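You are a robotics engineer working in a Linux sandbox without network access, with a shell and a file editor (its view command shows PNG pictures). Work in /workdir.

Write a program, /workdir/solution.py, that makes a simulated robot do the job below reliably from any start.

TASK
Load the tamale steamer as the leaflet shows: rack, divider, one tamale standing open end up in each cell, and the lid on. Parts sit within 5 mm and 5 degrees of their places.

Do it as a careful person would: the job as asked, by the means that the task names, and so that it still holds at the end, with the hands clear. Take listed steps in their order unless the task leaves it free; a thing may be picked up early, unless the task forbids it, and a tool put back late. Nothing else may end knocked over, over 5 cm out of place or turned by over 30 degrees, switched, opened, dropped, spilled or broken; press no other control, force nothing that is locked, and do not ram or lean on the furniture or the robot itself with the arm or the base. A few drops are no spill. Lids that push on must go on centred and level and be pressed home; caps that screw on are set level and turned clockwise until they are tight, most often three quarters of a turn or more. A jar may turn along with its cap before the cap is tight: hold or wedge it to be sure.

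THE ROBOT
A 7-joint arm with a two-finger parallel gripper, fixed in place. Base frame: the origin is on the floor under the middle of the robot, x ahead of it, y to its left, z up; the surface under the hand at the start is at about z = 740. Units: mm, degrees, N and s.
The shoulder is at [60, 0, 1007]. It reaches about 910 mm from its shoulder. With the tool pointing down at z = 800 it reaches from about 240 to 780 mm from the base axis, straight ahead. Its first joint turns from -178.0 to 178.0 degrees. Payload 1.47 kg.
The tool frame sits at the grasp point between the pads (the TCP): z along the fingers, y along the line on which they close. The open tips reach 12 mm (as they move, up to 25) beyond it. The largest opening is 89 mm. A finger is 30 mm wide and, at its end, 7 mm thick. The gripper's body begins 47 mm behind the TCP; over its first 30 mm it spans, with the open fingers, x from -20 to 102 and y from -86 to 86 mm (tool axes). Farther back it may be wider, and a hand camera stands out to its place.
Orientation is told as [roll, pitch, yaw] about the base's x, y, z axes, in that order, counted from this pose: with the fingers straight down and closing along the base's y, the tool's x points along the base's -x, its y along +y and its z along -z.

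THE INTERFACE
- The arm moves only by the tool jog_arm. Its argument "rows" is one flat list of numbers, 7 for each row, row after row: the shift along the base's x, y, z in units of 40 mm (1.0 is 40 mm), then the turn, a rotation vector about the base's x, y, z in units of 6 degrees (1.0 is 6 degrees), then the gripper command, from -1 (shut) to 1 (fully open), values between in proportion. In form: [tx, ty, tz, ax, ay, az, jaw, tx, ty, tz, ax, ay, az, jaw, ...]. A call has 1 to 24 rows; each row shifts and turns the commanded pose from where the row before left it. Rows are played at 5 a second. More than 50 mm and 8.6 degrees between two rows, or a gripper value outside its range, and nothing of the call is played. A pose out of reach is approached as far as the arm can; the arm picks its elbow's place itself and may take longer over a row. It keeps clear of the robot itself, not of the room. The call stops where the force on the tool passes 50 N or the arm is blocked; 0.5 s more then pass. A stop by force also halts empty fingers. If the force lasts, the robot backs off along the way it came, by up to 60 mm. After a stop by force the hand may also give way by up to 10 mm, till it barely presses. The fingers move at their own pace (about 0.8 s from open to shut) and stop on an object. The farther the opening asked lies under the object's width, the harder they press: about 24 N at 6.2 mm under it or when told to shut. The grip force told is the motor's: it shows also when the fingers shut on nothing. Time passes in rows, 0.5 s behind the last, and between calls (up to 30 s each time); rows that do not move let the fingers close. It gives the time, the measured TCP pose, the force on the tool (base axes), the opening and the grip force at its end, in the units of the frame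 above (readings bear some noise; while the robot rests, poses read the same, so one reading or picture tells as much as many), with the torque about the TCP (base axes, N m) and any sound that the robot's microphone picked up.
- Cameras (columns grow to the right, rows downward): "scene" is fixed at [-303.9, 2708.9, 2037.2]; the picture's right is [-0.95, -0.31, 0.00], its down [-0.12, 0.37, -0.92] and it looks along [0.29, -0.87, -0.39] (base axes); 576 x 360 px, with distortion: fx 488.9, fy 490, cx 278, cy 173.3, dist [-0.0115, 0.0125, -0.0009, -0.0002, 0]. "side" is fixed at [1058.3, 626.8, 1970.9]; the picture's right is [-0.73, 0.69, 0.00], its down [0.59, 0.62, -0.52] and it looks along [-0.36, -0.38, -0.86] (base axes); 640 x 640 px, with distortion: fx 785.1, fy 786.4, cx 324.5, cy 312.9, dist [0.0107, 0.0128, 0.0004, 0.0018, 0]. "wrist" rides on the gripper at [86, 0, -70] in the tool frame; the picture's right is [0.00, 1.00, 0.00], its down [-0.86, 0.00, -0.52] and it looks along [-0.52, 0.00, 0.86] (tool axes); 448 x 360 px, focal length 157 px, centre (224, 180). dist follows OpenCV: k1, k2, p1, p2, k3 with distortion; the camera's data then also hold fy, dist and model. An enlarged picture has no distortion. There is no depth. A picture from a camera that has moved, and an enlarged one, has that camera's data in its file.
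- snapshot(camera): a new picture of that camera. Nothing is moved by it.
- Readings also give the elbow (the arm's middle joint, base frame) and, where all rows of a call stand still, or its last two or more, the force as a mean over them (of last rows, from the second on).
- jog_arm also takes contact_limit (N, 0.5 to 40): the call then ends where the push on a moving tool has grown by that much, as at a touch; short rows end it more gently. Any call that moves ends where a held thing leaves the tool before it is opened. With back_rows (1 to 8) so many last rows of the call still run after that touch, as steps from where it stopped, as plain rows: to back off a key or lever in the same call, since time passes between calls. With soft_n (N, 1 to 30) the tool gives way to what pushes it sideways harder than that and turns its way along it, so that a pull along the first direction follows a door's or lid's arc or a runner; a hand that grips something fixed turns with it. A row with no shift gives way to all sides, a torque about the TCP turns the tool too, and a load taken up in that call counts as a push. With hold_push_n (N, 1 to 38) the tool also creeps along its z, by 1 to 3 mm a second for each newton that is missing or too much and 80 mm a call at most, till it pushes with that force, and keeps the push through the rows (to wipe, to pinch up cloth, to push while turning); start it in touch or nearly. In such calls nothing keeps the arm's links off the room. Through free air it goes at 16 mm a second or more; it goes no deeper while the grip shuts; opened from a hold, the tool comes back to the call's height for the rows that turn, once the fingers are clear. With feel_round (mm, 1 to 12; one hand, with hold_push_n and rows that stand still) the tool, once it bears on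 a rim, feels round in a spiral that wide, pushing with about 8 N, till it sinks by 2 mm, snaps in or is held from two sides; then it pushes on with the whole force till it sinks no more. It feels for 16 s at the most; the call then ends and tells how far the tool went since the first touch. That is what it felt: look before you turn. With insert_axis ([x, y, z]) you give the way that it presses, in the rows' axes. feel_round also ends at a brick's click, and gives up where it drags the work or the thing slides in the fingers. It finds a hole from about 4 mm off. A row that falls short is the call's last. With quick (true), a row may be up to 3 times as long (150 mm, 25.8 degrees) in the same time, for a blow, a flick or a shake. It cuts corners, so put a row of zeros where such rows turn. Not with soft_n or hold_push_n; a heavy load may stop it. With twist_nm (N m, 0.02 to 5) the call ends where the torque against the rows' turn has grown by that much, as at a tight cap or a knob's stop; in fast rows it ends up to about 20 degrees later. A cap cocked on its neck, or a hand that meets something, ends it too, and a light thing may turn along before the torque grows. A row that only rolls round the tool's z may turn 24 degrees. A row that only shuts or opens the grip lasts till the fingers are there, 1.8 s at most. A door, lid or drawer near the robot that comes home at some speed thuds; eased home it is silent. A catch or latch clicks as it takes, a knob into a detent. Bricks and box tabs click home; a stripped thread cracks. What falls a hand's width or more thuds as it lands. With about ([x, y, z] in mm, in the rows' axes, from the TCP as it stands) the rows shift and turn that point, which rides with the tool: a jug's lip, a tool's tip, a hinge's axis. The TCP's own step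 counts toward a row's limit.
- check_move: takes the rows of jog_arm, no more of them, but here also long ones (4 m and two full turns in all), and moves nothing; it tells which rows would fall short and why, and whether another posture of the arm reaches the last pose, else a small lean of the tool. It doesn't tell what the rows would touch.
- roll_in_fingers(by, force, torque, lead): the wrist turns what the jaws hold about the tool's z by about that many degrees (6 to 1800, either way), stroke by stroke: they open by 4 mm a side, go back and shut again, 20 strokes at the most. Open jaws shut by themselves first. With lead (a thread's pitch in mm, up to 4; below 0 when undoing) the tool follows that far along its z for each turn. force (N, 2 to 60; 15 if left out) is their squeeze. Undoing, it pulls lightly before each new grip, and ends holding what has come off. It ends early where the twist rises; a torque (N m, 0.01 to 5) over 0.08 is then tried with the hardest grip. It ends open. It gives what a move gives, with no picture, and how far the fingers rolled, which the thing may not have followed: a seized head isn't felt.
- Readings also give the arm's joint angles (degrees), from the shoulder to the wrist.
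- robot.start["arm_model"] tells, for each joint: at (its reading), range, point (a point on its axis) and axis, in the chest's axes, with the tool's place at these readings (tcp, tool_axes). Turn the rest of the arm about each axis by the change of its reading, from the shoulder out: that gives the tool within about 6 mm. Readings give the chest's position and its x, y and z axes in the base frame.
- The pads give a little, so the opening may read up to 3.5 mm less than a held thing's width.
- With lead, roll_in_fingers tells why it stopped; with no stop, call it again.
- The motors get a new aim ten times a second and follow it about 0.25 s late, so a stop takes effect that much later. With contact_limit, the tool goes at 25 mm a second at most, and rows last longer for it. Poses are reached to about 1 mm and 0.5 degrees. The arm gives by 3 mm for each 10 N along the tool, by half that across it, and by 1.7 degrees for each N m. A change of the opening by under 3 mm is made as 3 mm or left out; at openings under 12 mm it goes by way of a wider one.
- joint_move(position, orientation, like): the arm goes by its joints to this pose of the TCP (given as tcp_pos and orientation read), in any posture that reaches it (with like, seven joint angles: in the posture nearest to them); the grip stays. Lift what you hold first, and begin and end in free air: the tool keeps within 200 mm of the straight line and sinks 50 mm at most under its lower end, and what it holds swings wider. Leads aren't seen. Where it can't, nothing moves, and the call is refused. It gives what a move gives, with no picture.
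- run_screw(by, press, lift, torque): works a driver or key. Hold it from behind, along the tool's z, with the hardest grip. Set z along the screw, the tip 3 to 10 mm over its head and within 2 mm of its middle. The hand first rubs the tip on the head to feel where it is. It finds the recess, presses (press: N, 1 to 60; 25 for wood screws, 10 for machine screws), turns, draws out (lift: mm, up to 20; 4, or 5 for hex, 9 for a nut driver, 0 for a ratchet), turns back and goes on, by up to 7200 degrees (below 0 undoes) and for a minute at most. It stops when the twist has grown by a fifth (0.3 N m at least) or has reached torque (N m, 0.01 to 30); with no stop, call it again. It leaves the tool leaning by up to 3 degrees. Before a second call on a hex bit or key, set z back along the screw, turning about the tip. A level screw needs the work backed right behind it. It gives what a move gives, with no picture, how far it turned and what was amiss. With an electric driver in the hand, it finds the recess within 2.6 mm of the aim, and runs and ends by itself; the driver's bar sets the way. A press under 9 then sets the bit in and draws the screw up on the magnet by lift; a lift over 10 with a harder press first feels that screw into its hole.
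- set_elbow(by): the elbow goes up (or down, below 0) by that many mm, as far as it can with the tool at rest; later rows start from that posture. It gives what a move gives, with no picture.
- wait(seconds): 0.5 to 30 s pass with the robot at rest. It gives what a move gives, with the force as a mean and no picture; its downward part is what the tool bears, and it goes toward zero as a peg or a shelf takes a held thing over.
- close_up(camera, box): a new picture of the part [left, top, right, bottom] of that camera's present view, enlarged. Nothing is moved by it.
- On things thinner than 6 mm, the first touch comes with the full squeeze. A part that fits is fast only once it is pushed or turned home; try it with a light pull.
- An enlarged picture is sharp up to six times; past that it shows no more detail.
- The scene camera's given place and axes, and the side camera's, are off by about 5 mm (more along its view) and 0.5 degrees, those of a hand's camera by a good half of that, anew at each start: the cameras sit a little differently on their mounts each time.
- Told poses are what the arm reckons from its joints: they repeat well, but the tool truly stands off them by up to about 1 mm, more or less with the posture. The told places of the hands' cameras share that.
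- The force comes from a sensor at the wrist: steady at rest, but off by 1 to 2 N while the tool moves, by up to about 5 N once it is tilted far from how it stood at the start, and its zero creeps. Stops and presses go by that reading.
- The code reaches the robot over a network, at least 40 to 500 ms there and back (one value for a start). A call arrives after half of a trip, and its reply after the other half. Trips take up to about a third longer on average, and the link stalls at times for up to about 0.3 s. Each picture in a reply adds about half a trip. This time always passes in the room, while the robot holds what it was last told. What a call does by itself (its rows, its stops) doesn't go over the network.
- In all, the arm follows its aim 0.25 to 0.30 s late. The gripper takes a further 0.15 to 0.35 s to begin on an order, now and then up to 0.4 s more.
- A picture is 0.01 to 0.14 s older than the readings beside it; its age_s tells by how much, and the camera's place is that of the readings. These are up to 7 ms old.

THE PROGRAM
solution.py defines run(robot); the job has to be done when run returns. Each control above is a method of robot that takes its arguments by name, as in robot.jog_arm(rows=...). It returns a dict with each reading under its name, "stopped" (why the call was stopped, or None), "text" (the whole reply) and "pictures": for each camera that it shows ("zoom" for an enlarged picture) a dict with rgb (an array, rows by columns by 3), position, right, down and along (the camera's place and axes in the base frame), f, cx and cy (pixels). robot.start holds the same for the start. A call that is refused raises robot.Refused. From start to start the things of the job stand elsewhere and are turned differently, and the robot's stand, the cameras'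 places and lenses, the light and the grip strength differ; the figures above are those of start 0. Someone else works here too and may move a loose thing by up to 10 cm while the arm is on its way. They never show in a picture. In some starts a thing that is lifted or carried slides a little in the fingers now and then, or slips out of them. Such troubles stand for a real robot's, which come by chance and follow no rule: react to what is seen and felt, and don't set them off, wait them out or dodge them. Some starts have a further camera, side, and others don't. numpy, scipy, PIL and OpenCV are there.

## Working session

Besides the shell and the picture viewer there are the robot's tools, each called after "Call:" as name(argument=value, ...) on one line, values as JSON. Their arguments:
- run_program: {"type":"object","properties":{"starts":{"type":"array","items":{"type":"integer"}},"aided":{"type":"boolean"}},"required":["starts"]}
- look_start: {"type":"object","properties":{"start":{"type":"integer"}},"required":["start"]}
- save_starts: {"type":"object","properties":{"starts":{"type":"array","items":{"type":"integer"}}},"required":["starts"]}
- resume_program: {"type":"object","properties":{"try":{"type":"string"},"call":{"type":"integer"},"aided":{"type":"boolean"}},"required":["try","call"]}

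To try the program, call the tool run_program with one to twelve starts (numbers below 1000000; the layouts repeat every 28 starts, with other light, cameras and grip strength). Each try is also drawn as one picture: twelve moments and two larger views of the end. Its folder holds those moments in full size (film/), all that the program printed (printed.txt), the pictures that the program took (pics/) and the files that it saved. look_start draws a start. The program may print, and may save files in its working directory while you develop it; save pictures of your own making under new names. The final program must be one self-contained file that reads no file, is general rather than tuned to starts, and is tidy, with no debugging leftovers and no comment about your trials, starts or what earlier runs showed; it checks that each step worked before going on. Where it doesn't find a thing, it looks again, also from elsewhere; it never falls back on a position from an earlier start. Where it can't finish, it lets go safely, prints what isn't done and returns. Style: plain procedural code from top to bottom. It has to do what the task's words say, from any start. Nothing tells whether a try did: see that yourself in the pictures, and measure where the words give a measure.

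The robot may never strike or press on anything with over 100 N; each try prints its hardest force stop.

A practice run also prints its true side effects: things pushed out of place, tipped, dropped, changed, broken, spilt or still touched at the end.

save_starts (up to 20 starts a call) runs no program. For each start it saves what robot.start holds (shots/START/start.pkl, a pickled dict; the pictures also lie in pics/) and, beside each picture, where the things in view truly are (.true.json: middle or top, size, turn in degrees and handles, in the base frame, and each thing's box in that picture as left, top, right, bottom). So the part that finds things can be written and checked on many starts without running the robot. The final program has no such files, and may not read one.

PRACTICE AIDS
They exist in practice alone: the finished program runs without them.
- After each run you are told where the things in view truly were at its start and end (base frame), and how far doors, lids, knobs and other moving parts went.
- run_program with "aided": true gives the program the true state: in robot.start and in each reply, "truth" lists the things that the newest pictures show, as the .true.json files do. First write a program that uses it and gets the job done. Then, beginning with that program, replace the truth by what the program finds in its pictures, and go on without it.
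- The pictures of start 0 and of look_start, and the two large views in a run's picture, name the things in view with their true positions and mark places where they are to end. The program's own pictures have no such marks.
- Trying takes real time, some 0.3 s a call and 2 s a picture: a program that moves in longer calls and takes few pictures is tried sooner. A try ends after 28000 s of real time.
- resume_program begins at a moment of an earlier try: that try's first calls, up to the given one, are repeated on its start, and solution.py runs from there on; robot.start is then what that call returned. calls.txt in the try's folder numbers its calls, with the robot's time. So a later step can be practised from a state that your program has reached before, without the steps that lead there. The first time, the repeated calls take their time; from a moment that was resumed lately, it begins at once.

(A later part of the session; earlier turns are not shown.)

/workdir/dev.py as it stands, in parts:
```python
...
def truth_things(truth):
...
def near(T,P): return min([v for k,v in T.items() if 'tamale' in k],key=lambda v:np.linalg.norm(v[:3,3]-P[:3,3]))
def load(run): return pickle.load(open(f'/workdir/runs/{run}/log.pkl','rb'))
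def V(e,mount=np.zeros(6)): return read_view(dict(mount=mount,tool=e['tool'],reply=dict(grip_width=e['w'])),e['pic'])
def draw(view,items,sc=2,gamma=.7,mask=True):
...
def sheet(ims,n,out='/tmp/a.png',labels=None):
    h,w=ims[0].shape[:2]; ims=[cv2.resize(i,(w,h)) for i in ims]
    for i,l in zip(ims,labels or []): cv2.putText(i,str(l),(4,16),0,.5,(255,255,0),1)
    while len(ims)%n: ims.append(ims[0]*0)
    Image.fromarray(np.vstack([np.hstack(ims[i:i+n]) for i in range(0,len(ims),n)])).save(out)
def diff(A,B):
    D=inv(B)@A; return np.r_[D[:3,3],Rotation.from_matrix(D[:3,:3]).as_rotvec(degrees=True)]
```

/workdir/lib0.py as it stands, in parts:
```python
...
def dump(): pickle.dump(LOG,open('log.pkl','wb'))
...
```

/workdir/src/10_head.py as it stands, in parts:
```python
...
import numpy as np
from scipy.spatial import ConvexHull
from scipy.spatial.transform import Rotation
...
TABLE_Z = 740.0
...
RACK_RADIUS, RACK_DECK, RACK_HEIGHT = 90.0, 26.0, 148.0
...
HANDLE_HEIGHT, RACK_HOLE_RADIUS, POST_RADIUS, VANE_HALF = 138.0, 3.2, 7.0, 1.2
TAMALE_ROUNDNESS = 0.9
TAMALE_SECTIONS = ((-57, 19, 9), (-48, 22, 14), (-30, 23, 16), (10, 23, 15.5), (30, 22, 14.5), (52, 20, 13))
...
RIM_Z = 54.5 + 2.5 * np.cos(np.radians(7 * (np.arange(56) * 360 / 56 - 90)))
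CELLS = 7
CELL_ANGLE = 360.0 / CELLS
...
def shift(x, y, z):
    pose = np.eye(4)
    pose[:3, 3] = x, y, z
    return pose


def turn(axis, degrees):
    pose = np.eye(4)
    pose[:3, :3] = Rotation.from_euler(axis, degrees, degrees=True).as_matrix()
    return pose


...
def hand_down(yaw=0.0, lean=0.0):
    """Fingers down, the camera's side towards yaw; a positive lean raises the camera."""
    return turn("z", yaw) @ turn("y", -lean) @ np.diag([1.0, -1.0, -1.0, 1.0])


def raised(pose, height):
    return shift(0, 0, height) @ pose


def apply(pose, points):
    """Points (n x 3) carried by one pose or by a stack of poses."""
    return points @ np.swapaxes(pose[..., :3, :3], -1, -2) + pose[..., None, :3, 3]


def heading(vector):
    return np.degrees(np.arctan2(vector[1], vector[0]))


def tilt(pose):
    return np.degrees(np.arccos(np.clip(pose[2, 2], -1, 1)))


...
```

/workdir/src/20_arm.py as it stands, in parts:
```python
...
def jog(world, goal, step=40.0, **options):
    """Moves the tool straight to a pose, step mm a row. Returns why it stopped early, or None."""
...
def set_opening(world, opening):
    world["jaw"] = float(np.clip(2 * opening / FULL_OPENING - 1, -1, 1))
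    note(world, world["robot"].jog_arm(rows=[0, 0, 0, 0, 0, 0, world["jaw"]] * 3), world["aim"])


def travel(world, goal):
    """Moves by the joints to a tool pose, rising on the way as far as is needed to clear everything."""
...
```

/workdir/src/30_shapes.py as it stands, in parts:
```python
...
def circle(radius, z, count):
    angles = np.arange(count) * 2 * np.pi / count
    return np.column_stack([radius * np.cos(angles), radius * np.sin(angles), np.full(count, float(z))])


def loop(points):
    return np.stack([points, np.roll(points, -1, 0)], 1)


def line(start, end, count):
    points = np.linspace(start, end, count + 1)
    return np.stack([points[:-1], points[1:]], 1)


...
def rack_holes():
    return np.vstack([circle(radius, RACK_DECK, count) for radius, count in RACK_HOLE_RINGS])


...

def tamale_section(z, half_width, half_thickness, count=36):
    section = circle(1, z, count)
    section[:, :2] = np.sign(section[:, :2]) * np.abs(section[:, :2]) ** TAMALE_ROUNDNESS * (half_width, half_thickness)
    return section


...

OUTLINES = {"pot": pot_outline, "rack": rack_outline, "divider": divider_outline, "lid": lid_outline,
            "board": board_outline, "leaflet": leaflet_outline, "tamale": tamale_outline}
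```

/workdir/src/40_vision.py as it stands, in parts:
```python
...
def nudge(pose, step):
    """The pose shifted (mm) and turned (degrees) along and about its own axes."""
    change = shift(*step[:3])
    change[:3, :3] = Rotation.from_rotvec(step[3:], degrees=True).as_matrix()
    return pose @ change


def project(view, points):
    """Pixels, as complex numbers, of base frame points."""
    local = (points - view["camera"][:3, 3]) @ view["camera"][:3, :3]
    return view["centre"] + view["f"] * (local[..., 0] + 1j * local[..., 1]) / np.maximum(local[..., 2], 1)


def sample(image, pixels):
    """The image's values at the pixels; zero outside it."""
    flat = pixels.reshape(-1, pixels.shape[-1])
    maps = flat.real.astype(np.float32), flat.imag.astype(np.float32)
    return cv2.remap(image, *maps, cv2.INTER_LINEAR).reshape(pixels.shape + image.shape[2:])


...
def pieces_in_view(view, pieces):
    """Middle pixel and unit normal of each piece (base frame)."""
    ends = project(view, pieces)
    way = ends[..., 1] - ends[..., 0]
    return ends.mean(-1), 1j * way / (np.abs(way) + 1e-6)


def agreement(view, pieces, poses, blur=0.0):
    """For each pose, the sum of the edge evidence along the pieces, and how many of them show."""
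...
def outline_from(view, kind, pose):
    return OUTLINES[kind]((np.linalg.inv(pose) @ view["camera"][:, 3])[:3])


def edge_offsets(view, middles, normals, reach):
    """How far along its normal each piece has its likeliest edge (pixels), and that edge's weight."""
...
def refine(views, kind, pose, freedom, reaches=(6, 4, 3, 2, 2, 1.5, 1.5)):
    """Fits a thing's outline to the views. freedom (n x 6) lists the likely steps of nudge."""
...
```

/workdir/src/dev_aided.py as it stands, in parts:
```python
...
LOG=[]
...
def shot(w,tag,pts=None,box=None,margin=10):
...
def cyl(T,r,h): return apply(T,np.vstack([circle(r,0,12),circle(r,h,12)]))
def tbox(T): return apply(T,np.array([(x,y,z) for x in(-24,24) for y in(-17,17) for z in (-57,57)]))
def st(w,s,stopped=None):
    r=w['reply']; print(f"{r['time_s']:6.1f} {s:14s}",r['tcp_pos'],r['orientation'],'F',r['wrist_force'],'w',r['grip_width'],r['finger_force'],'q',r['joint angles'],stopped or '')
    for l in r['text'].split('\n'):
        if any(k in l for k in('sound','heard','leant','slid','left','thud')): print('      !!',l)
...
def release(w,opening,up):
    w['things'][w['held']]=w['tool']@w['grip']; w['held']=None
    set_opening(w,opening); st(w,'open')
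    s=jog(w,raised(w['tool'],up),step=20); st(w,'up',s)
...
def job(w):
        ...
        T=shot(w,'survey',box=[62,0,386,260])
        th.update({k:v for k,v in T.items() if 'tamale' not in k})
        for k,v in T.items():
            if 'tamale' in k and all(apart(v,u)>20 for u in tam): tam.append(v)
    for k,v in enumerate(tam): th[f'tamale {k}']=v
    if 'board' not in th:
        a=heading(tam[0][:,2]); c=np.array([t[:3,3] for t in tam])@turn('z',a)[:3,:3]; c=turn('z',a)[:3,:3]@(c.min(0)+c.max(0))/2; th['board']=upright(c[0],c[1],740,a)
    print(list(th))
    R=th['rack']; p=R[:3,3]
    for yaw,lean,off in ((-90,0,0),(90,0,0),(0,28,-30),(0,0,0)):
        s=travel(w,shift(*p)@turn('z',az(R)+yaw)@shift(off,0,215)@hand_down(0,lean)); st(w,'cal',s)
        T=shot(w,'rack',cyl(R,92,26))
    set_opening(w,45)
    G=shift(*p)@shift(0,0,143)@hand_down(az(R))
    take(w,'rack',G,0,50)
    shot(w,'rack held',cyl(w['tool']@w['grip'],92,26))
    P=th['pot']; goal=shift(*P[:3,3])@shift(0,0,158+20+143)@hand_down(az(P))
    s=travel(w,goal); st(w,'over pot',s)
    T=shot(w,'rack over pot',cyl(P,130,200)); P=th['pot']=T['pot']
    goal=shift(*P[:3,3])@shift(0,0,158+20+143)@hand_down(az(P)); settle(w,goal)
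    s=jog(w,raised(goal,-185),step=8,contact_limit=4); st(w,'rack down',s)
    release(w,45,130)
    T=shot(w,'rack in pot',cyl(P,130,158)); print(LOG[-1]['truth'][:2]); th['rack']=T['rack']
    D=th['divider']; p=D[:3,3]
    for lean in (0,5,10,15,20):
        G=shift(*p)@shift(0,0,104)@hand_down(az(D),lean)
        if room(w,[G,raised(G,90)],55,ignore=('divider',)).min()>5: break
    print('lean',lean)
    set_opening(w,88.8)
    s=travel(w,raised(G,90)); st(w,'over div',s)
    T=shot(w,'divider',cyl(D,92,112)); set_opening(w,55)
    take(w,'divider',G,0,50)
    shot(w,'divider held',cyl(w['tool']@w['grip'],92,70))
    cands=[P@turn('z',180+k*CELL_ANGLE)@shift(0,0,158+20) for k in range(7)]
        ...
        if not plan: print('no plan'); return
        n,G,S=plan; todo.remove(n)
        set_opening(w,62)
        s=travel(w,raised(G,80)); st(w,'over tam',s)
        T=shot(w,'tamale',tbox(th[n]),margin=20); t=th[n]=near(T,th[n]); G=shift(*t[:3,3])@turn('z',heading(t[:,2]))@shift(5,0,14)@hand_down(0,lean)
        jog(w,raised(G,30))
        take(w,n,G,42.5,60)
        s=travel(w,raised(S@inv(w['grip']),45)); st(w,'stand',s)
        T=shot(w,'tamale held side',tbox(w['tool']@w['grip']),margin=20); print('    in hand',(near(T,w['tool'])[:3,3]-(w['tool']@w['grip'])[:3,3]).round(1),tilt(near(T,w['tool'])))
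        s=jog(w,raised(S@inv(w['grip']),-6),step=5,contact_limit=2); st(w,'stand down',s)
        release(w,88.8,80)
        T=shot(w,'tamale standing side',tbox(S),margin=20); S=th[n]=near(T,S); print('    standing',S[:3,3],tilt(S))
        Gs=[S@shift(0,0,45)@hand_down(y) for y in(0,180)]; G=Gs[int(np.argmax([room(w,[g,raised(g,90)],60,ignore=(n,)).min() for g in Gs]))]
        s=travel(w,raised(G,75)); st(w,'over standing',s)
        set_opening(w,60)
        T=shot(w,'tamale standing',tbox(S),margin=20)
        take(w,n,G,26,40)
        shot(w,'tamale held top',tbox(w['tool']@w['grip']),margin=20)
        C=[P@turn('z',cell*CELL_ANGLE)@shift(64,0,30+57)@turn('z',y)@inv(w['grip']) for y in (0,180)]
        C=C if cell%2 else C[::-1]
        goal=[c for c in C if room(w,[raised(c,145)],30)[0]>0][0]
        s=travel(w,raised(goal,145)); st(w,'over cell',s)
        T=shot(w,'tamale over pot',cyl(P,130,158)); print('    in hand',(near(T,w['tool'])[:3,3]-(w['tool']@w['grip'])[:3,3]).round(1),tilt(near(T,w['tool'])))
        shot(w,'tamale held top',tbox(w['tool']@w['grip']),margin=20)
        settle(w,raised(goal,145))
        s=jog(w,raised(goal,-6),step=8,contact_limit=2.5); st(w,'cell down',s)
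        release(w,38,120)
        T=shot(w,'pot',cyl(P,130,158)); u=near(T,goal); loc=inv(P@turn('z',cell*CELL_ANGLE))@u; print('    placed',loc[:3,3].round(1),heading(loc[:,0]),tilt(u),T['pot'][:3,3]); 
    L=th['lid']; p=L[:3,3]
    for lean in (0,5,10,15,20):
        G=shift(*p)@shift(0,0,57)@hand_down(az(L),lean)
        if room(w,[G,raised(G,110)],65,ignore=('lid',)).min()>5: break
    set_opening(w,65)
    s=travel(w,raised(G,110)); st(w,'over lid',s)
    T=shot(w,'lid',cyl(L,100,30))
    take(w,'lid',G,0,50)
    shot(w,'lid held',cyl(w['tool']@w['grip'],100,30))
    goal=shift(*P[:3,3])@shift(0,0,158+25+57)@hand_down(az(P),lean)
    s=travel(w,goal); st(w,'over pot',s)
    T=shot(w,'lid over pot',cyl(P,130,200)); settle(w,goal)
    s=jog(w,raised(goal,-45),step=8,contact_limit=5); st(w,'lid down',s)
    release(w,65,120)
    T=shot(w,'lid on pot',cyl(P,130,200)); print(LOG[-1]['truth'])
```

View /tmp/a.png

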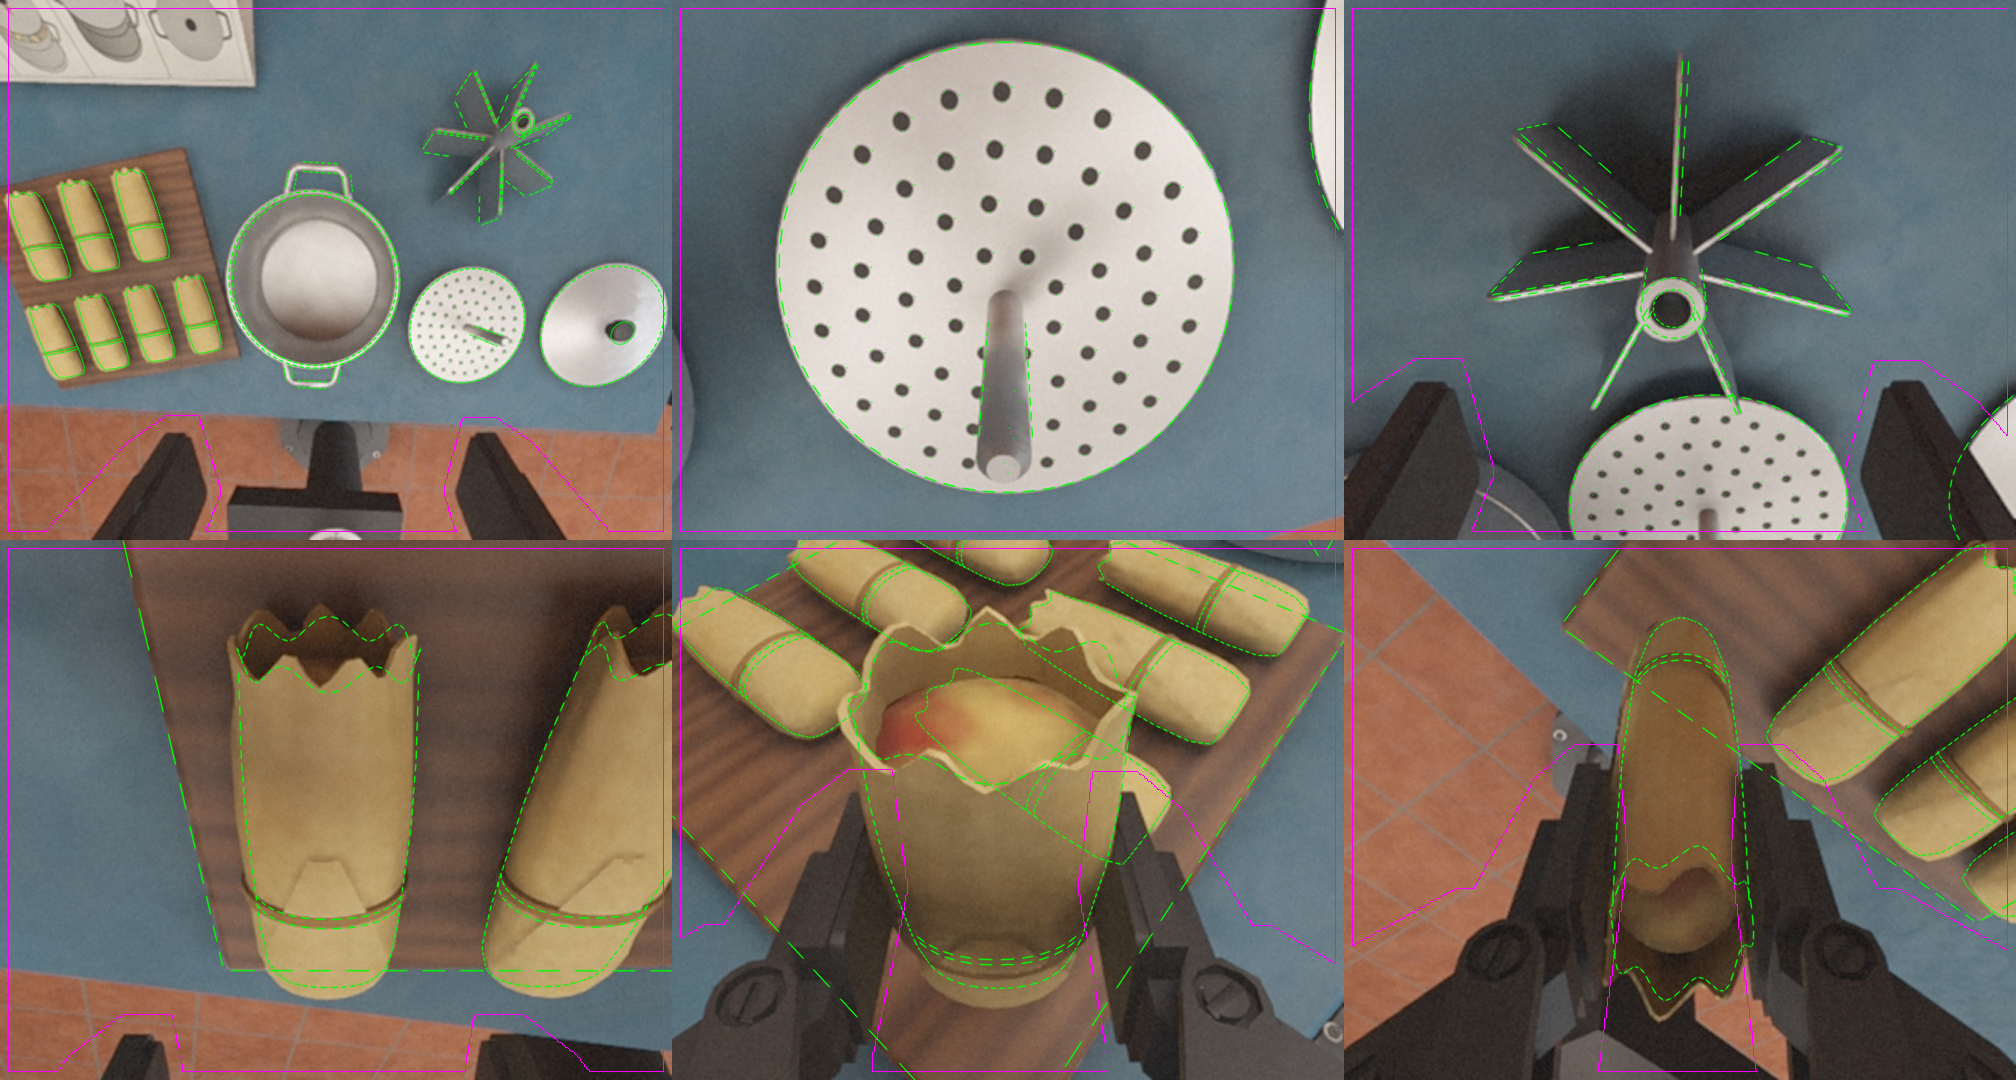

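```bash
cd /workdir && cat >> src/40_vision.py <<'E'
def search(views, kind, poses, eye, blur=1.5, most=120):
    """How well a thing's outline, as seen from eye (in its own frame), fits the views at each pose."""
    pieces = OUTLINES[kind](np.array(eye, float))
    pieces = pieces[np.linspace(0, len(pieces) - 1, min(most, len(pieces))).astype(int)]
    evidence, showing = sum(agreement(view, pieces, poses, blur) for view in views)
    return evidence / (showing + 0.3 * len(pieces))


def spread(pose, *ranges):
    """All the poses that nudge makes of a pose with steps from the six ranges."""
    steps = np.stack(np.meshgrid(*ranges), -1).reshape(-1, 6).astype(float)
    changes = np.tile(np.eye(4), (len(steps), 1, 1))
    changes[:, :3, :3] = Rotation.from_rotvec(steps[:, 3:], degrees=True).as_matrix()
    changes[:, :3, 3] = steps[:, :3]
    return pose @ changes


def calibrate(world, views, fits):
    """Finds how the camera sits on the hand from views of the rack, given the pose that fits in each."""
    holes = rack_holes()
    seen = [project(view, apply(fit, holes)) for view, fit in zip(views, fits)]

    def errors(values):
        points = apply(nudge(fits[0], values[6:]), holes)
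        misses = np.hstack([project({**view, "camera": nudge(view["told"], values[:6])}, points) - pixels
                            for view, pixels in zip(views, seen)])
        return np.r_[misses.real, misses.imag, values[:6] / (3, 3, 3, 0.3, 0.3, 0.3) * 3, values[9:11] * 30]

    result = least_squares(errors, np.zeros(12))
    return result.x[:6], nudge(fits[0], result.x[6:]), np.sqrt(np.mean(result.fun ** 2))
E
sed -i 's/^from scipy.spatial import ConvexHull/from scipy.optimize import least_squares\nfrom scipy.spatial import ConvexHull/' src/10_head.py
cat > /tmp/t.py <<'E'
exec(open('/workdir/dev.py').read())
for run in ('007_start8','008_start8','009_start8','009_start1'):
    L=load(run); E=[e for e in L if e['tag']=='rack']; views=[V(e) for e in E]; R=truth_things(E[0]['truth'])['rack']; fits=[]
    for v in views:
        t0=time.time()
        P=spread(R,np.arange(-8,8.1,1.),np.arange(-8,8.1,1.),0,0,0,np.arange(-3,3.1,1)); s=search([v],'rack',P,(0,0,1000),blur=1,most=300)
        p=refine([v],'rack',P[s.argmax()],np.diag([5,5,5,1,1,3.]),(3,3,2,2,1.5,1.5,1.5)); fits.append(p); a=agreement(v,outline_from(v,'rack',p),p[None]); print(s.max(),diff(p,R),a[0]/a[1],time.time()-t0)
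    m,p,r=calibrate({},views,fits); print(run,m,diff(p,R),r); pickle.dump(m,open(f'viz/mount_{run}.pkl','wb'))
ims=[]
for run in ('009_start8','009_start1'):
  L=load(run); c=pickle.load(open(f'viz/mount_{run}.pkl','rb'))
  for tag,k in (('tamale',0),('tamale standing side',0),('tamale standing side',1),('tamale standing',0)):
    e=[e for e in L if e['tag']==tag][k]; v=V(e,c); T=near(truth_things(e['truth']),e['tool'])
    th=np.radians(np.arange(0,360,.25)); z=np.arange(66,42,-.2)
    P=np.stack(np.broadcast_arrays(19.8*np.cos(th),13.3*np.sin(th),z[:,None]),-1)
    im=sample(v['rgb'],project(v,apply(T,P))); im=(255*(im/255.)**.6).astype(np.uint8)
    im[:,::120]=(0,255,0); im[30::25,::4]=(0,255,0); ims.append(im)
sheet(ims,1)
E
python3 /tmp/t.py
```

```text
Traceback (most recent call last):
  File "/tmp/t.py", line 3, in <module>
    L=load(run); E=[e for e in L if e['tag']=='rack']; views=[V(e) for e in E]; R=truth_things(E[0]['truth'])['rack']; fits=[]
                                                              ~^^^
  File "<string>", line 19, in V
KeyError: 'tool'
```

View /tmp/a.png

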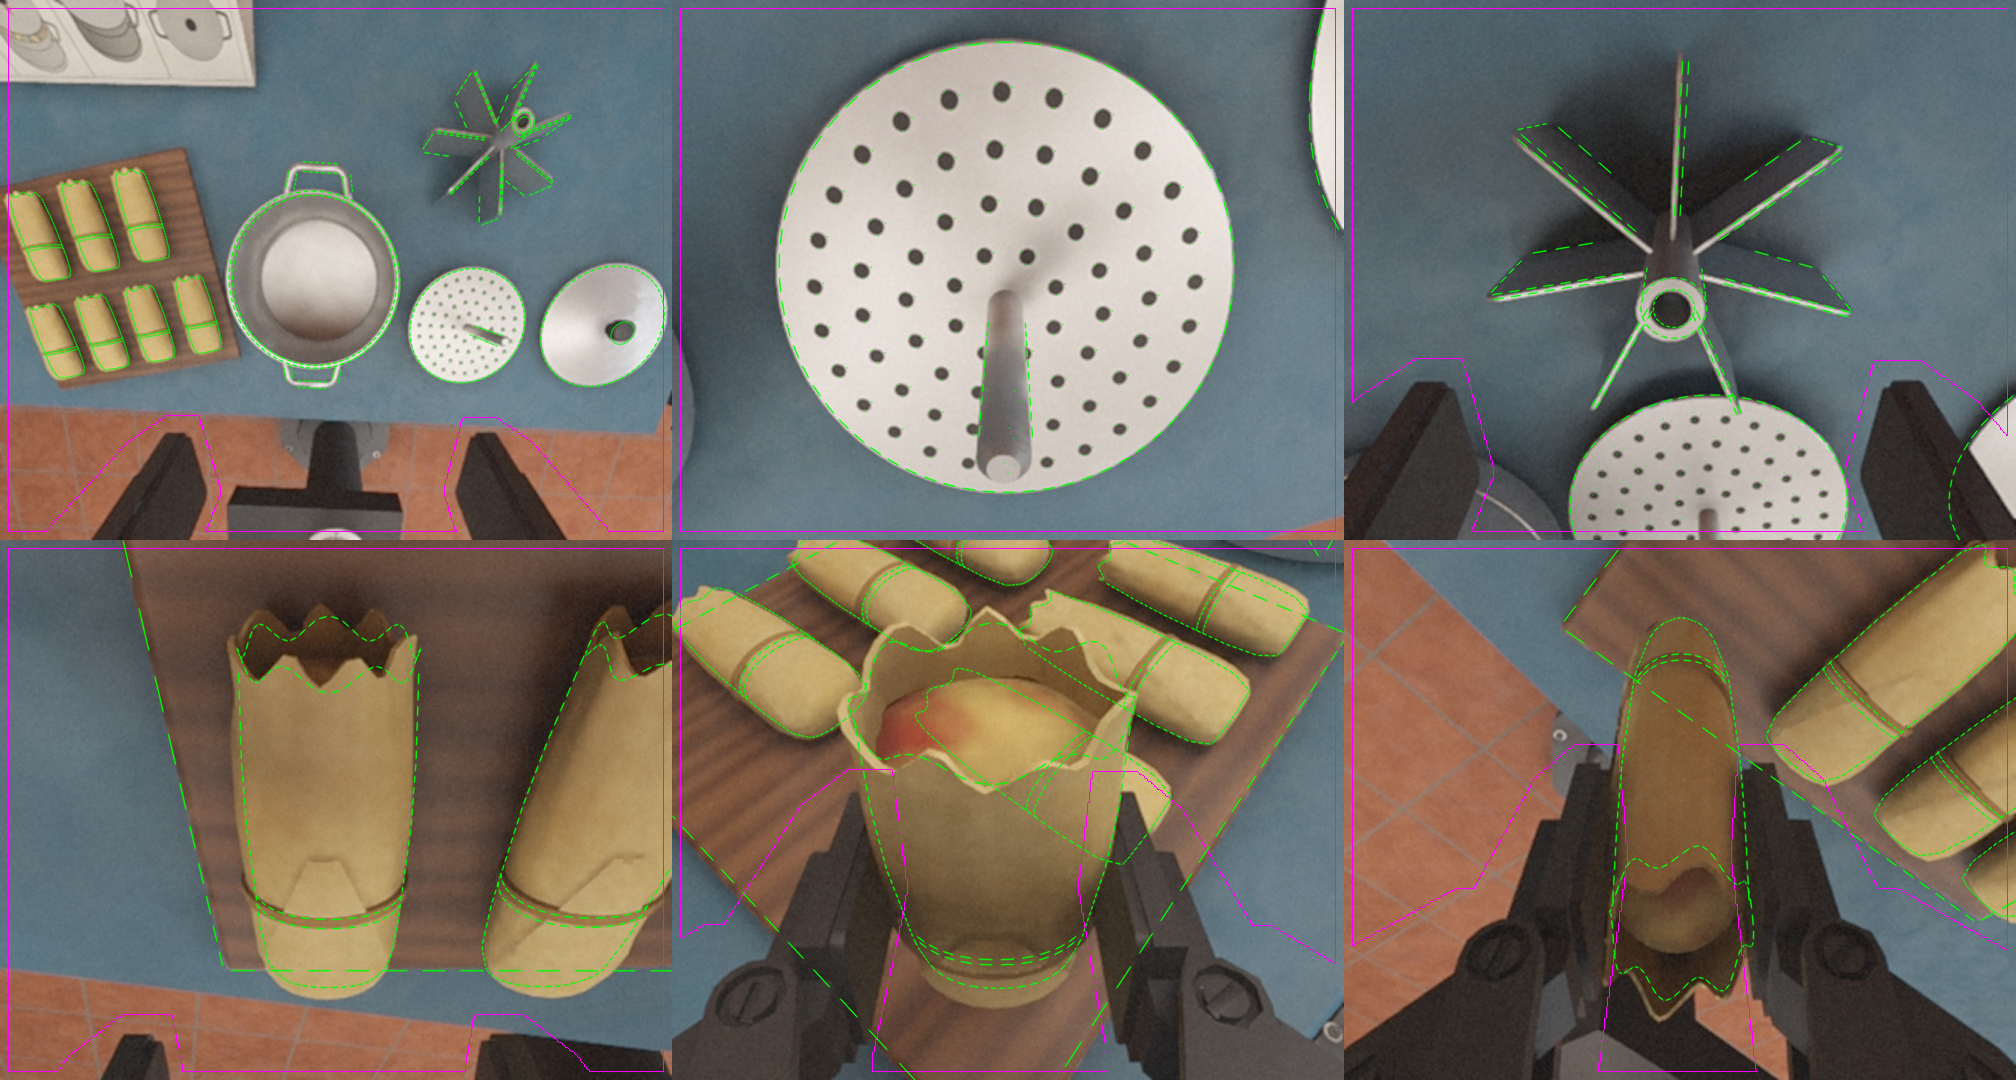

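```bash
cd /workdir && sed -i "s/('007_start8','008_start8'/('008_start8'/" /tmp/t.py && python3 /tmp/t.py
```

```text
0.6094868730895083 [ 1.64  0.45  0.39  0.01 -0.22 -0.01] [0.89] 0.17864346504211426
0.6447753250578271 [-3.16 -1.59  0.18  0.03  0.31 -0.03] [0.92] 0.09990906715393066
0.6895013277446749 [-1.98  1.32  1.11  0.03  0.01  0.  ] [0.98] 0.09544968605041504
0.6534967170477752 [-1.84  2.36  0.76  0.46  0.06  0.  ] [0.91] 0.09787201881408691
008_start8 [ 1.46  0.76  1.64 -0.08  0.06  0.07] [-0.7  -0.48 -0.56  0.01 -0.2  -0.03] 0.21656318239204095
0.6109422709357893 [ 1.68  0.46  0.48 -0.01 -0.29 -0.01] [0.9] 0.12797808647155762
0.6300266634305596 [-3.59 -1.65  0.18  0.05  0.35 -0.02] [0.91] 0.10549592971801758
0.6875058991475238 [-2.1   1.33  1.   -0.01 -0.07  0.01] [0.98] 0.09638309478759766
0.6549873915247185 [-1.87  2.19  0.5   0.41  0.03  0.04] [0.91] 0.10142016410827637
009_start8 [ 1.51  0.84  1.63 -0.09  0.06  0.07] [-0.83 -0.58 -0.58 -0.01 -0.27 -0.02] 0.18072614230628278
0.5952486103586877 [ 0.74 -0.5  -1.66 -0.2  -0.05  0.42] [0.94] 0.13848638534545898
0.5858224345282644 [-2.44 -1.81 -1.51 -0.16  0.22  0.42] [0.93] 0.10477685928344727
0.6687093088483456 [-0.94 -0.25 -1.11 -0.3  -0.07  0.35] [0.98] 0.0979924201965332
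0.6036443741032312 [-1.34  0.6  -1.27  0.02  0.07  0.43] [0.9] 0.10952377319335938
009_start1 [ 1.35  0.5   1.03 -0.05 -0.12  0.33] [-0.72 -1.17 -2.11 -0.2  -0.05  0.07] 0.22331450379850606
```

View /tmp/a.png

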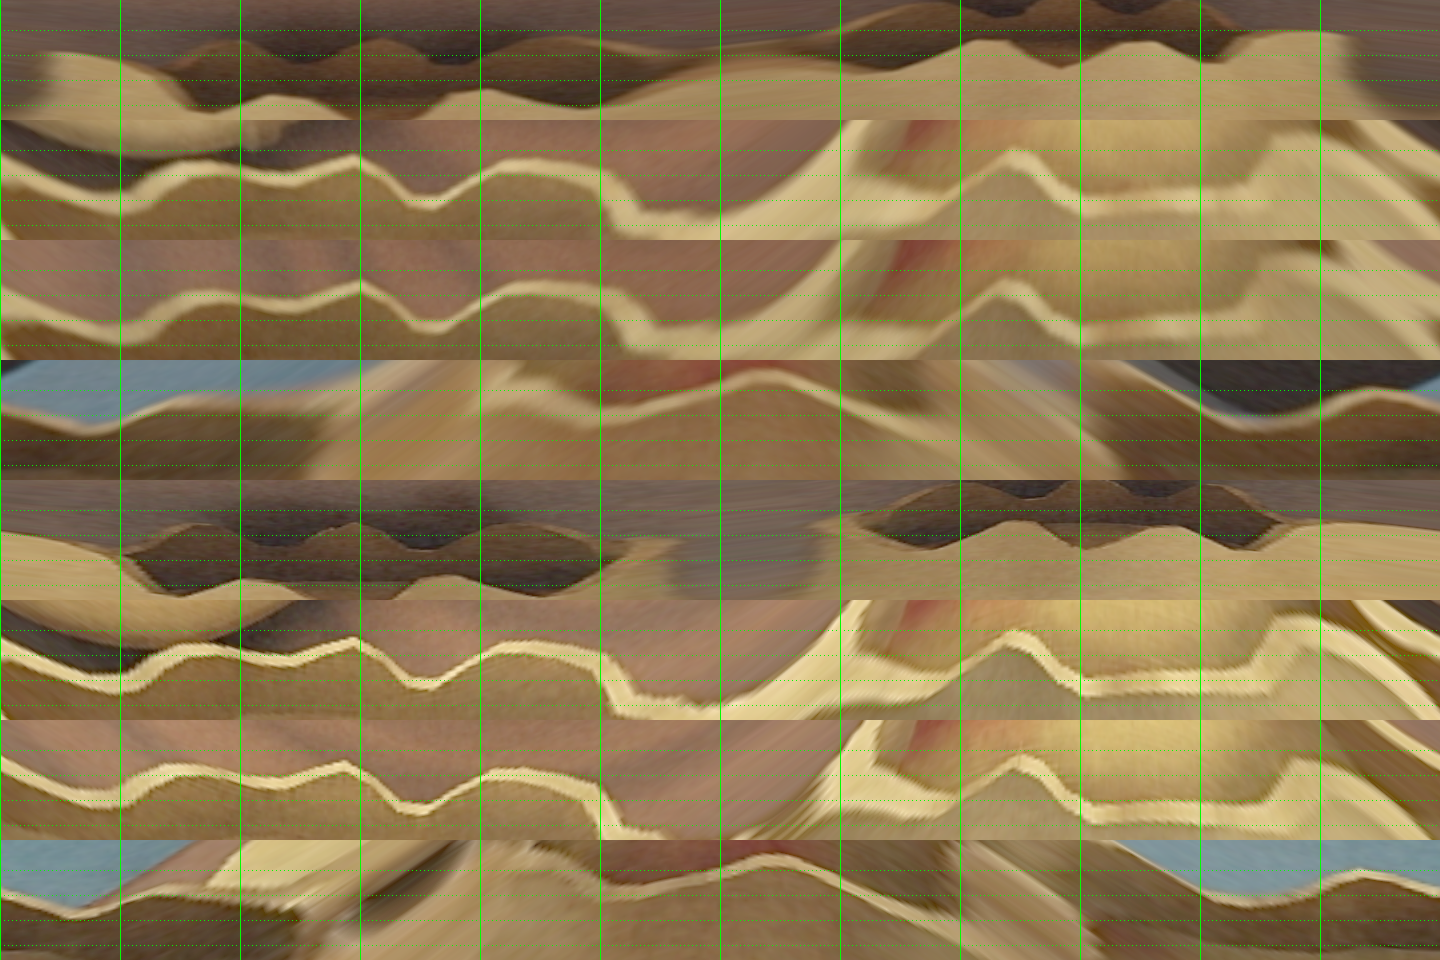

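```bash
cd /workdir && python3 - <<'E'
s=open('src/30_shapes.py').read()
a=s.index("def tamale_section"); b=s.index("OUTLINES =")
s=s[:a]+'''def oval(z, half_width, half_thickness, y=0.0):
    return circle(1, z, 36) * (half_width, half_thickness, 1) + (0, y, 0)


def tamale_outline(eye):
    """The husk's silhouette, the tie round it and the frayed rim. z runs to the open end and x along the width."""
    husk = np.vstack([oval(*section) for section in HUSK_SECTIONS])
    view = Rotation.align_vectors([[0, 0, 1]], [-eye])[0].apply(husk - eye)
    hull = loop(husk[ConvexHull(view[:, :2] / view[:, 2:]).vertices])
    hull = hull[hull[:, :, 2].min(1) < husk[-1, 2]]
    parts = [line(start, end, 1 + int(np.linalg.norm(end - start) / 4)) for start, end in hull]
    ties = [loop(oval(TIE[0] + z, *TIE[1:])) for z in (-TIE_HALF, TIE_HALF)]
    rims = [loop(HUSK_RIM * (width, thickness, 1)) for width, thickness in ((1.03, 1.045), (0.97, 0.955))]
    for pieces in ties + rims:
        sight = (eye - pieces[:, 0]) / np.linalg.norm(eye)
        outward = pieces[:, 0, :2] * (1, 2)
        facing = (outward * sight[:, :2]).sum(1) > 0.1 * np.linalg.norm(outward, axis=1)
        parts.append(pieces[facing | (pieces[:, 0, 2] > 0) & (sight[:, 2] > 0.15)])
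    return np.vstack(parts)


'''+s[b:]
open('src/30_shapes.py','w').write(s)
s=open('src/10_head.py').read()
a=s.index("TAMALE_ROUNDNESS"); b=s.index("CELLS = 7")
s=s[:a]+'''HUSK_SECTIONS = np.array(((-57, 19.5, 10, 0), (-50, 22, 14, -.5), (-30, 23, 16, -.5), (0, 23, 15.5, -.5), (25, 22, 14.5, 0), (50, 20, 13, 0)))
TIE, TIE_HALF = (-16.0, 23.8, 16.5, -.5), 2.0
_t = np.arange(35) * 2 * np.pi / 35 + np.pi / 2
HUSK_RIM = np.column_stack([19.8 * np.cos(_t), 13.3 * np.sin(_t), 54.5 + 2.5 * np.cos(7 * (_t - np.pi / 2))])
'''+s[b:]
open('src/10_head.py','w').write(s)
s=open('src/40_vision.py').read()
s=s.replace("values[9:11] * 30]","values[9:11] * 30,\n                     3 * (points[0, 2] - TABLE_Z - RACK_DECK)]").replace("3 * (points[0, 2]","3 * (points[:, 2].mean()")
open('src/40_vision.py','w').write(s)
E
sed -i '/^ims=\[\]/,$d' /tmp/t.py; python3 /tmp/t.py | grep start
cat > fit_tamale.py <<'E'
exec(open('/workdir/dev.py').read())
from scipy.spatial import cKDTree
D=[]
for run in ('009_start8','009_start1'):
    L=load(run); c=pickle.load(open(f'viz/mount_{run}.pkl','rb'))
    for e in L:
        if e['tag'] in ('tamale','tamale held side','tamale standing side','tamale standing','tamale held top'):
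            T=near(truth_things(e['truth']),e['tool'])
            if e['tag']!='tamale' and tilt(T)>1.5: continue
            D.append([V(e,c),T,T.copy(),e['tag']])
print(len(D))
t=np.arange(35)*2*np.pi/35+np.pi/2
def setp(x):
    global HUSK_SECTIONS,TIE,TIE_HALF,HUSK_RIM
    HUSK_SECTIONS=np.column_stack([[x[0],x[1],-30,0,25,50],x[2:20].reshape(6,3)]); TIE=x[20:24]; TIE_HALF=x[24]
    HUSK_RIM=np.column_stack([x[25:60]*np.cos(t),x[25:60]*np.sin(t)*13.3/19.8,x[60:95]])
x0=np.r_[-57,-50,HUSK_SECTIONS[:,1:].ravel(),TIE,TIE_HALF,np.full(35,19.8),HUSK_RIM[:,2]]; x=x0.copy()
for reach in (8,8,6,6,4,4,3,3,2,2):
    setp(x); A=np.zeros((95,95)); b=np.zeros(95); tot=[]
    for d in D:
        v=d[0]; d[1]=refine([v],'tamale',d[2],np.diag([.8,.8,.8,.5,.5,.8])*.5,(reach+2,reach,reach))
        m,n=pieces_in_view(v,apply(d[1],outline_from(v,'tamale',d[1]))); o,w=edge_offsets(v,m,n,reach); k=w>.05; tg=(m+o*n)[k]; w=w[k]; tot.append([w.sum()/len(m),np.sqrt((w*o[k]**2).sum()/w.sum())])
        m0,n0=m[k],n[k]; J=[]
        for i in range(95):
            setp(x+.1*np.eye(95)[i]); m,n=pieces_in_view(v,apply(d[1],outline_from(v,'tamale',d[1])))
            j=np.argmin(np.abs(m[None]-m0[:,None])+5*np.abs(n[None]-n0[:,None]),1); J.append(np.clip(((m[j]-m0)/n[j]).real/.1,-6,6))
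        setp(x); J=np.array(J); A+=J*w@J.T; b+=J@(w*o[k])
    lam=3; x=x+np.linalg.solve(A+lam*np.eye(95)+5*np.eye(95),b-lam*(x-x0)); print(reach,np.mean(tot,0),flush=True)
setp(x); print(HUSK_SECTIONS,TIE,TIE_HALF); print(x[25:60],x[60:]); pickle.dump(x,open('viz/shape.pkl','wb'))
for tag in sorted(set(d[3] for d in D)):
    e=np.array([diff(d[1],d[2]) for d in D if d[3]==tag]); print(tag,e.mean(0),e.std(0))
sheet([draw(d[0],[('tamale',d[1])],1.5,mask=False) for d in D[:5]+D[-3:-2]],3)
E
time python3 fit_tamale.py
```

```text
008_start8 [ 1.46  0.88  1.55 -0.06  0.06  0.07] [-0.71 -0.49 -0.4   0.01 -0.2  -0.03] 0.22466916706964343
009_start8 [ 1.51  0.97  1.54 -0.07  0.06  0.07] [-0.84 -0.59 -0.42 -0.01 -0.27 -0.02] 0.19117207071662146
009_start1 [ 1.35  0.96  0.71 -0.   -0.12  0.33] [-0.74 -1.2  -1.49 -0.2  -0.05  0.07] 0.31747186030880237
55
8 [0.52 2.56]
8 [0.58 2.15]
6 [0.58 1.62]
6 [0.57 1.53]
4 [0.53 1.23]
4 [0.53 1.19]
3 [0.49 1.03]
3 [0.49 1.  ]
2 [0.41 0.81]
2 [0.42 0.79]
[[-55.3   19.77  12.3   -2.97]
 [-48.23  22.64  15.46  -0.51]
 [-30.    23.93  16.68  -0.34]
 [  0.    23.97  17.15  -0.69]
 [ 25.    23.15  14.06  -0.79]
 [ 50.    19.99  12.91   1.5 ]] [-12.91  25.44  18.12  -0.65] 2.0133543134356175
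[19.64 18.43 17.22 19.74 19.15 19.75 20.06 18.73 17.82 18.46 17.53 20.35 20.52 20.84 20.92 19.73 19.2  21.15 21.13 22.04 21.72 19.4  19.68 17.36 19.76 19.91 19.81 19.98
 18.76 17.18 18.2  18.29 19.28 20.64 19.93] [58.88 55.24 52.05 56.04 58.71 57.43 54.28 52.4  53.26 55.78 58.29 58.46 55.58 52.7  52.19 56.72 58.72 52.01 53.02 58.7  56.35 52.15 52.65 56.28 58.12 58.31 55.5  53.36
 52.17 54.36 57.58 58.75 56.31 52.38 54.62]
tamale [-0.16  0.07  0.   -0.26  0.1   0.06] [0.46 0.26 0.52 0.06 0.37 0.07]
tamale held side [ 0.21 -0.52  0.23 -0.33 -0.13 -0.01] [0.25 0.21 0.24 0.19 0.11 0.17]
tamale held top [ 0.34 -0.02  0.45 -0.02 -0.06 -0.07] [0.56 0.49 0.27 0.22 0.19 0.17]
tamale standing [ 0.47 -0.25  0.29  0.08 -0.13  0.03] [0.28 0.36 0.36 0.08 0.2  0.17]
tamale standing side [ 0.25 -0.31  0.15  0.24  0.02  0.08] [0.32 0.11 0.25 0.11 0.24 0.15]
real	1m40.228s
user	2m2.168s
sys	0m1.033s
```

View /tmp/a.png

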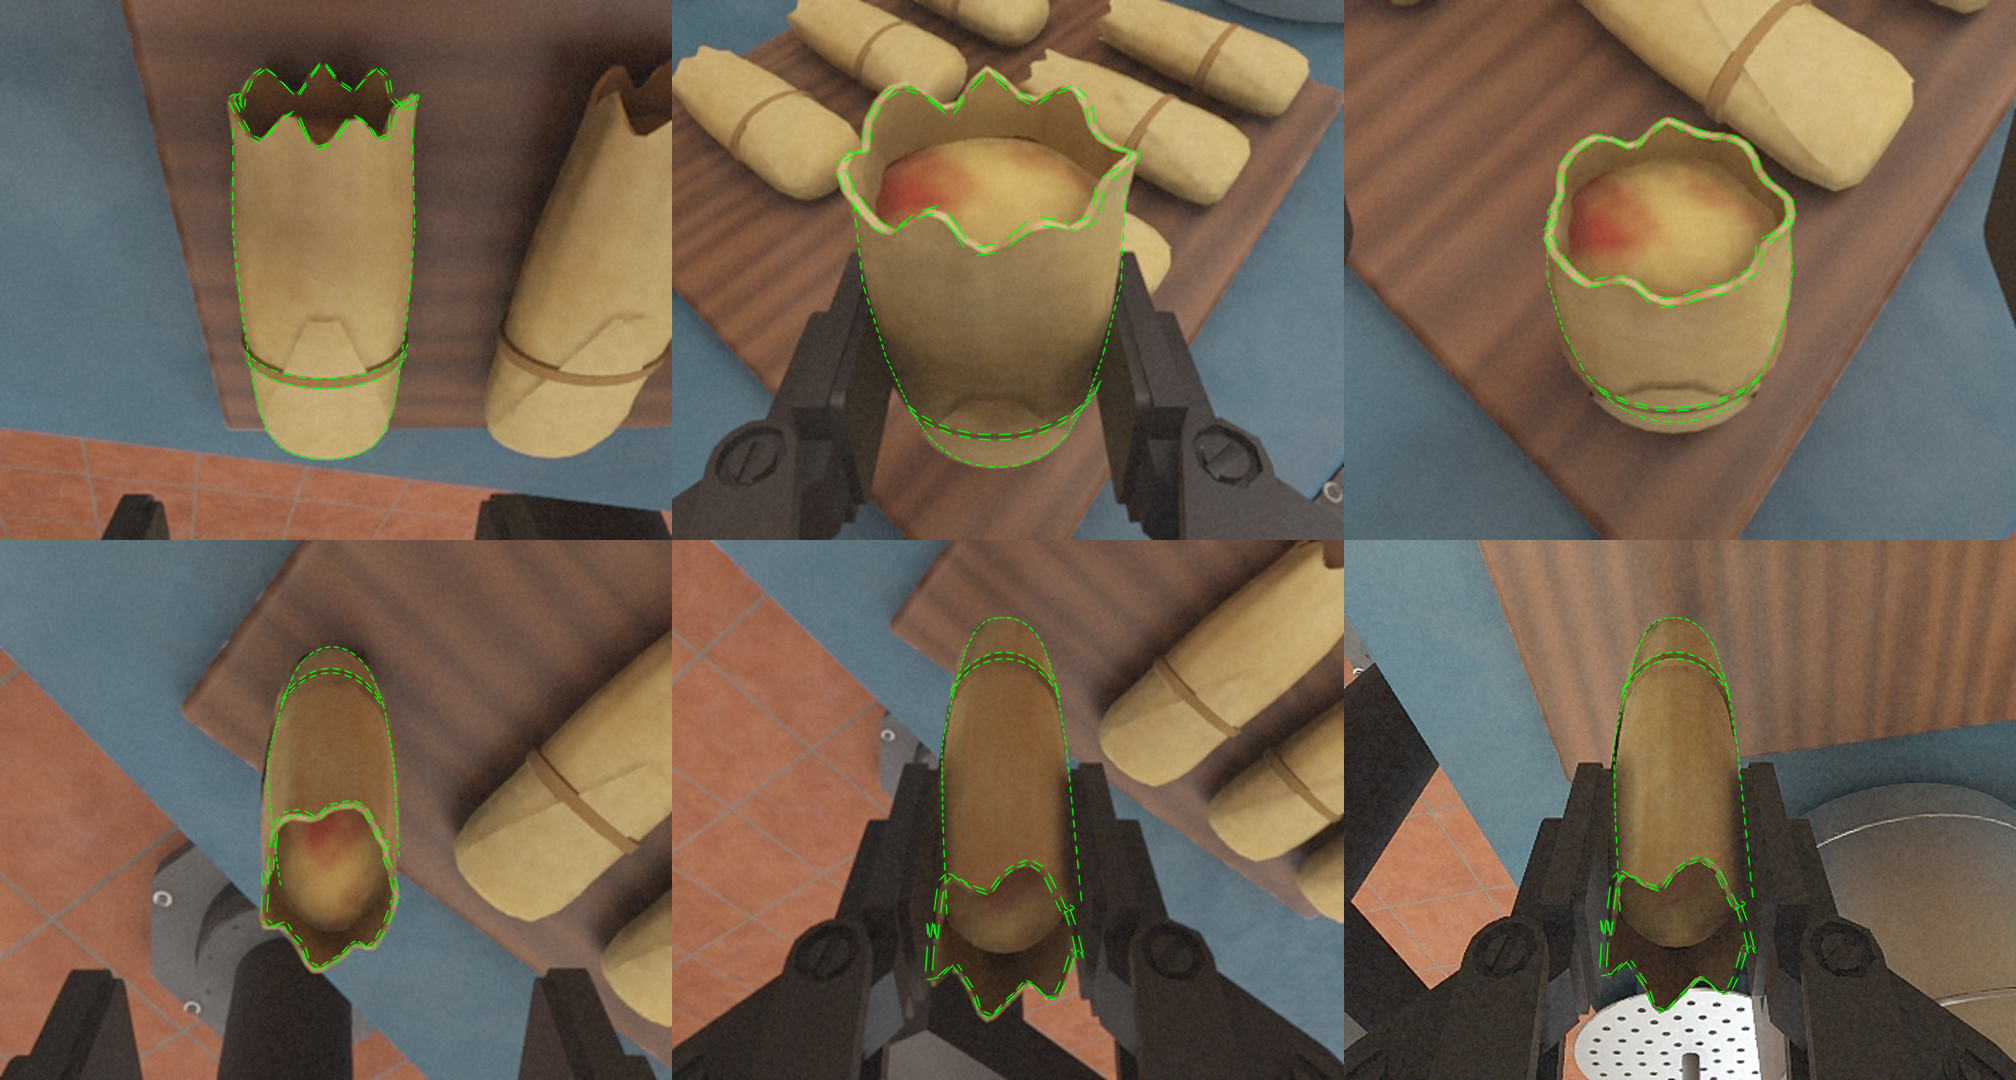

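```bash
cd /workdir && python3 - <<'E'
s=open('src/dev_aided.py').read()
a=s.index("    R=th['rack']; p=R[:3,3]"); b=s.index("    L=th['lid']")
s=s[:a]+'''    P=th['pot']
    n=min([k for k in th if 'tamale' in k],key=lambda k:np.linalg.norm(th[k][:2,3])); t=th[n]
    G=shift(*t[:3,3])@turn('z',heading(t[:,2]))@shift(5,0,14)@hand_down(0,-10)
    set_opening(w,62); travel(w,raised(G,80)); shot(w,'tamale',tbox(t),margin=20); jog(w,G,step=8,contact_limit=5)
    for c in (46,45,44,44,43.5,43.5,43,43,42,41,39,35,0):
        set_opening(w,c); st(w,f'grip {c}'); print(w['reply']['text'][:0]); 
        if c==0: print(w['reply']['text']); w['robot'].wait(seconds=5); shot(w,'squeezed',tbox(t),margin=20)
        set_opening(w,62)
    jog(w,raised(G,80)); shot(w,'tamale',tbox(t),margin=20); print(LOG[-1]['truth'])
'''+s[b:]
s=s.replace("    release(w,65,120)\n","    s=jog(w,raised(w['tool'],-10),step=2,contact_limit=15); st(w,'lid press',s); print(w['reply']['text']); shot(w,'lid pressed',cyl(P,130,200))\n    release(w,65,120)\n")
open('/tmp/exp.py','w').write(s)
E
cat src/10_head.py src/20_arm.py /tmp/exp.py > solution.py
```

```text
(no output)
```

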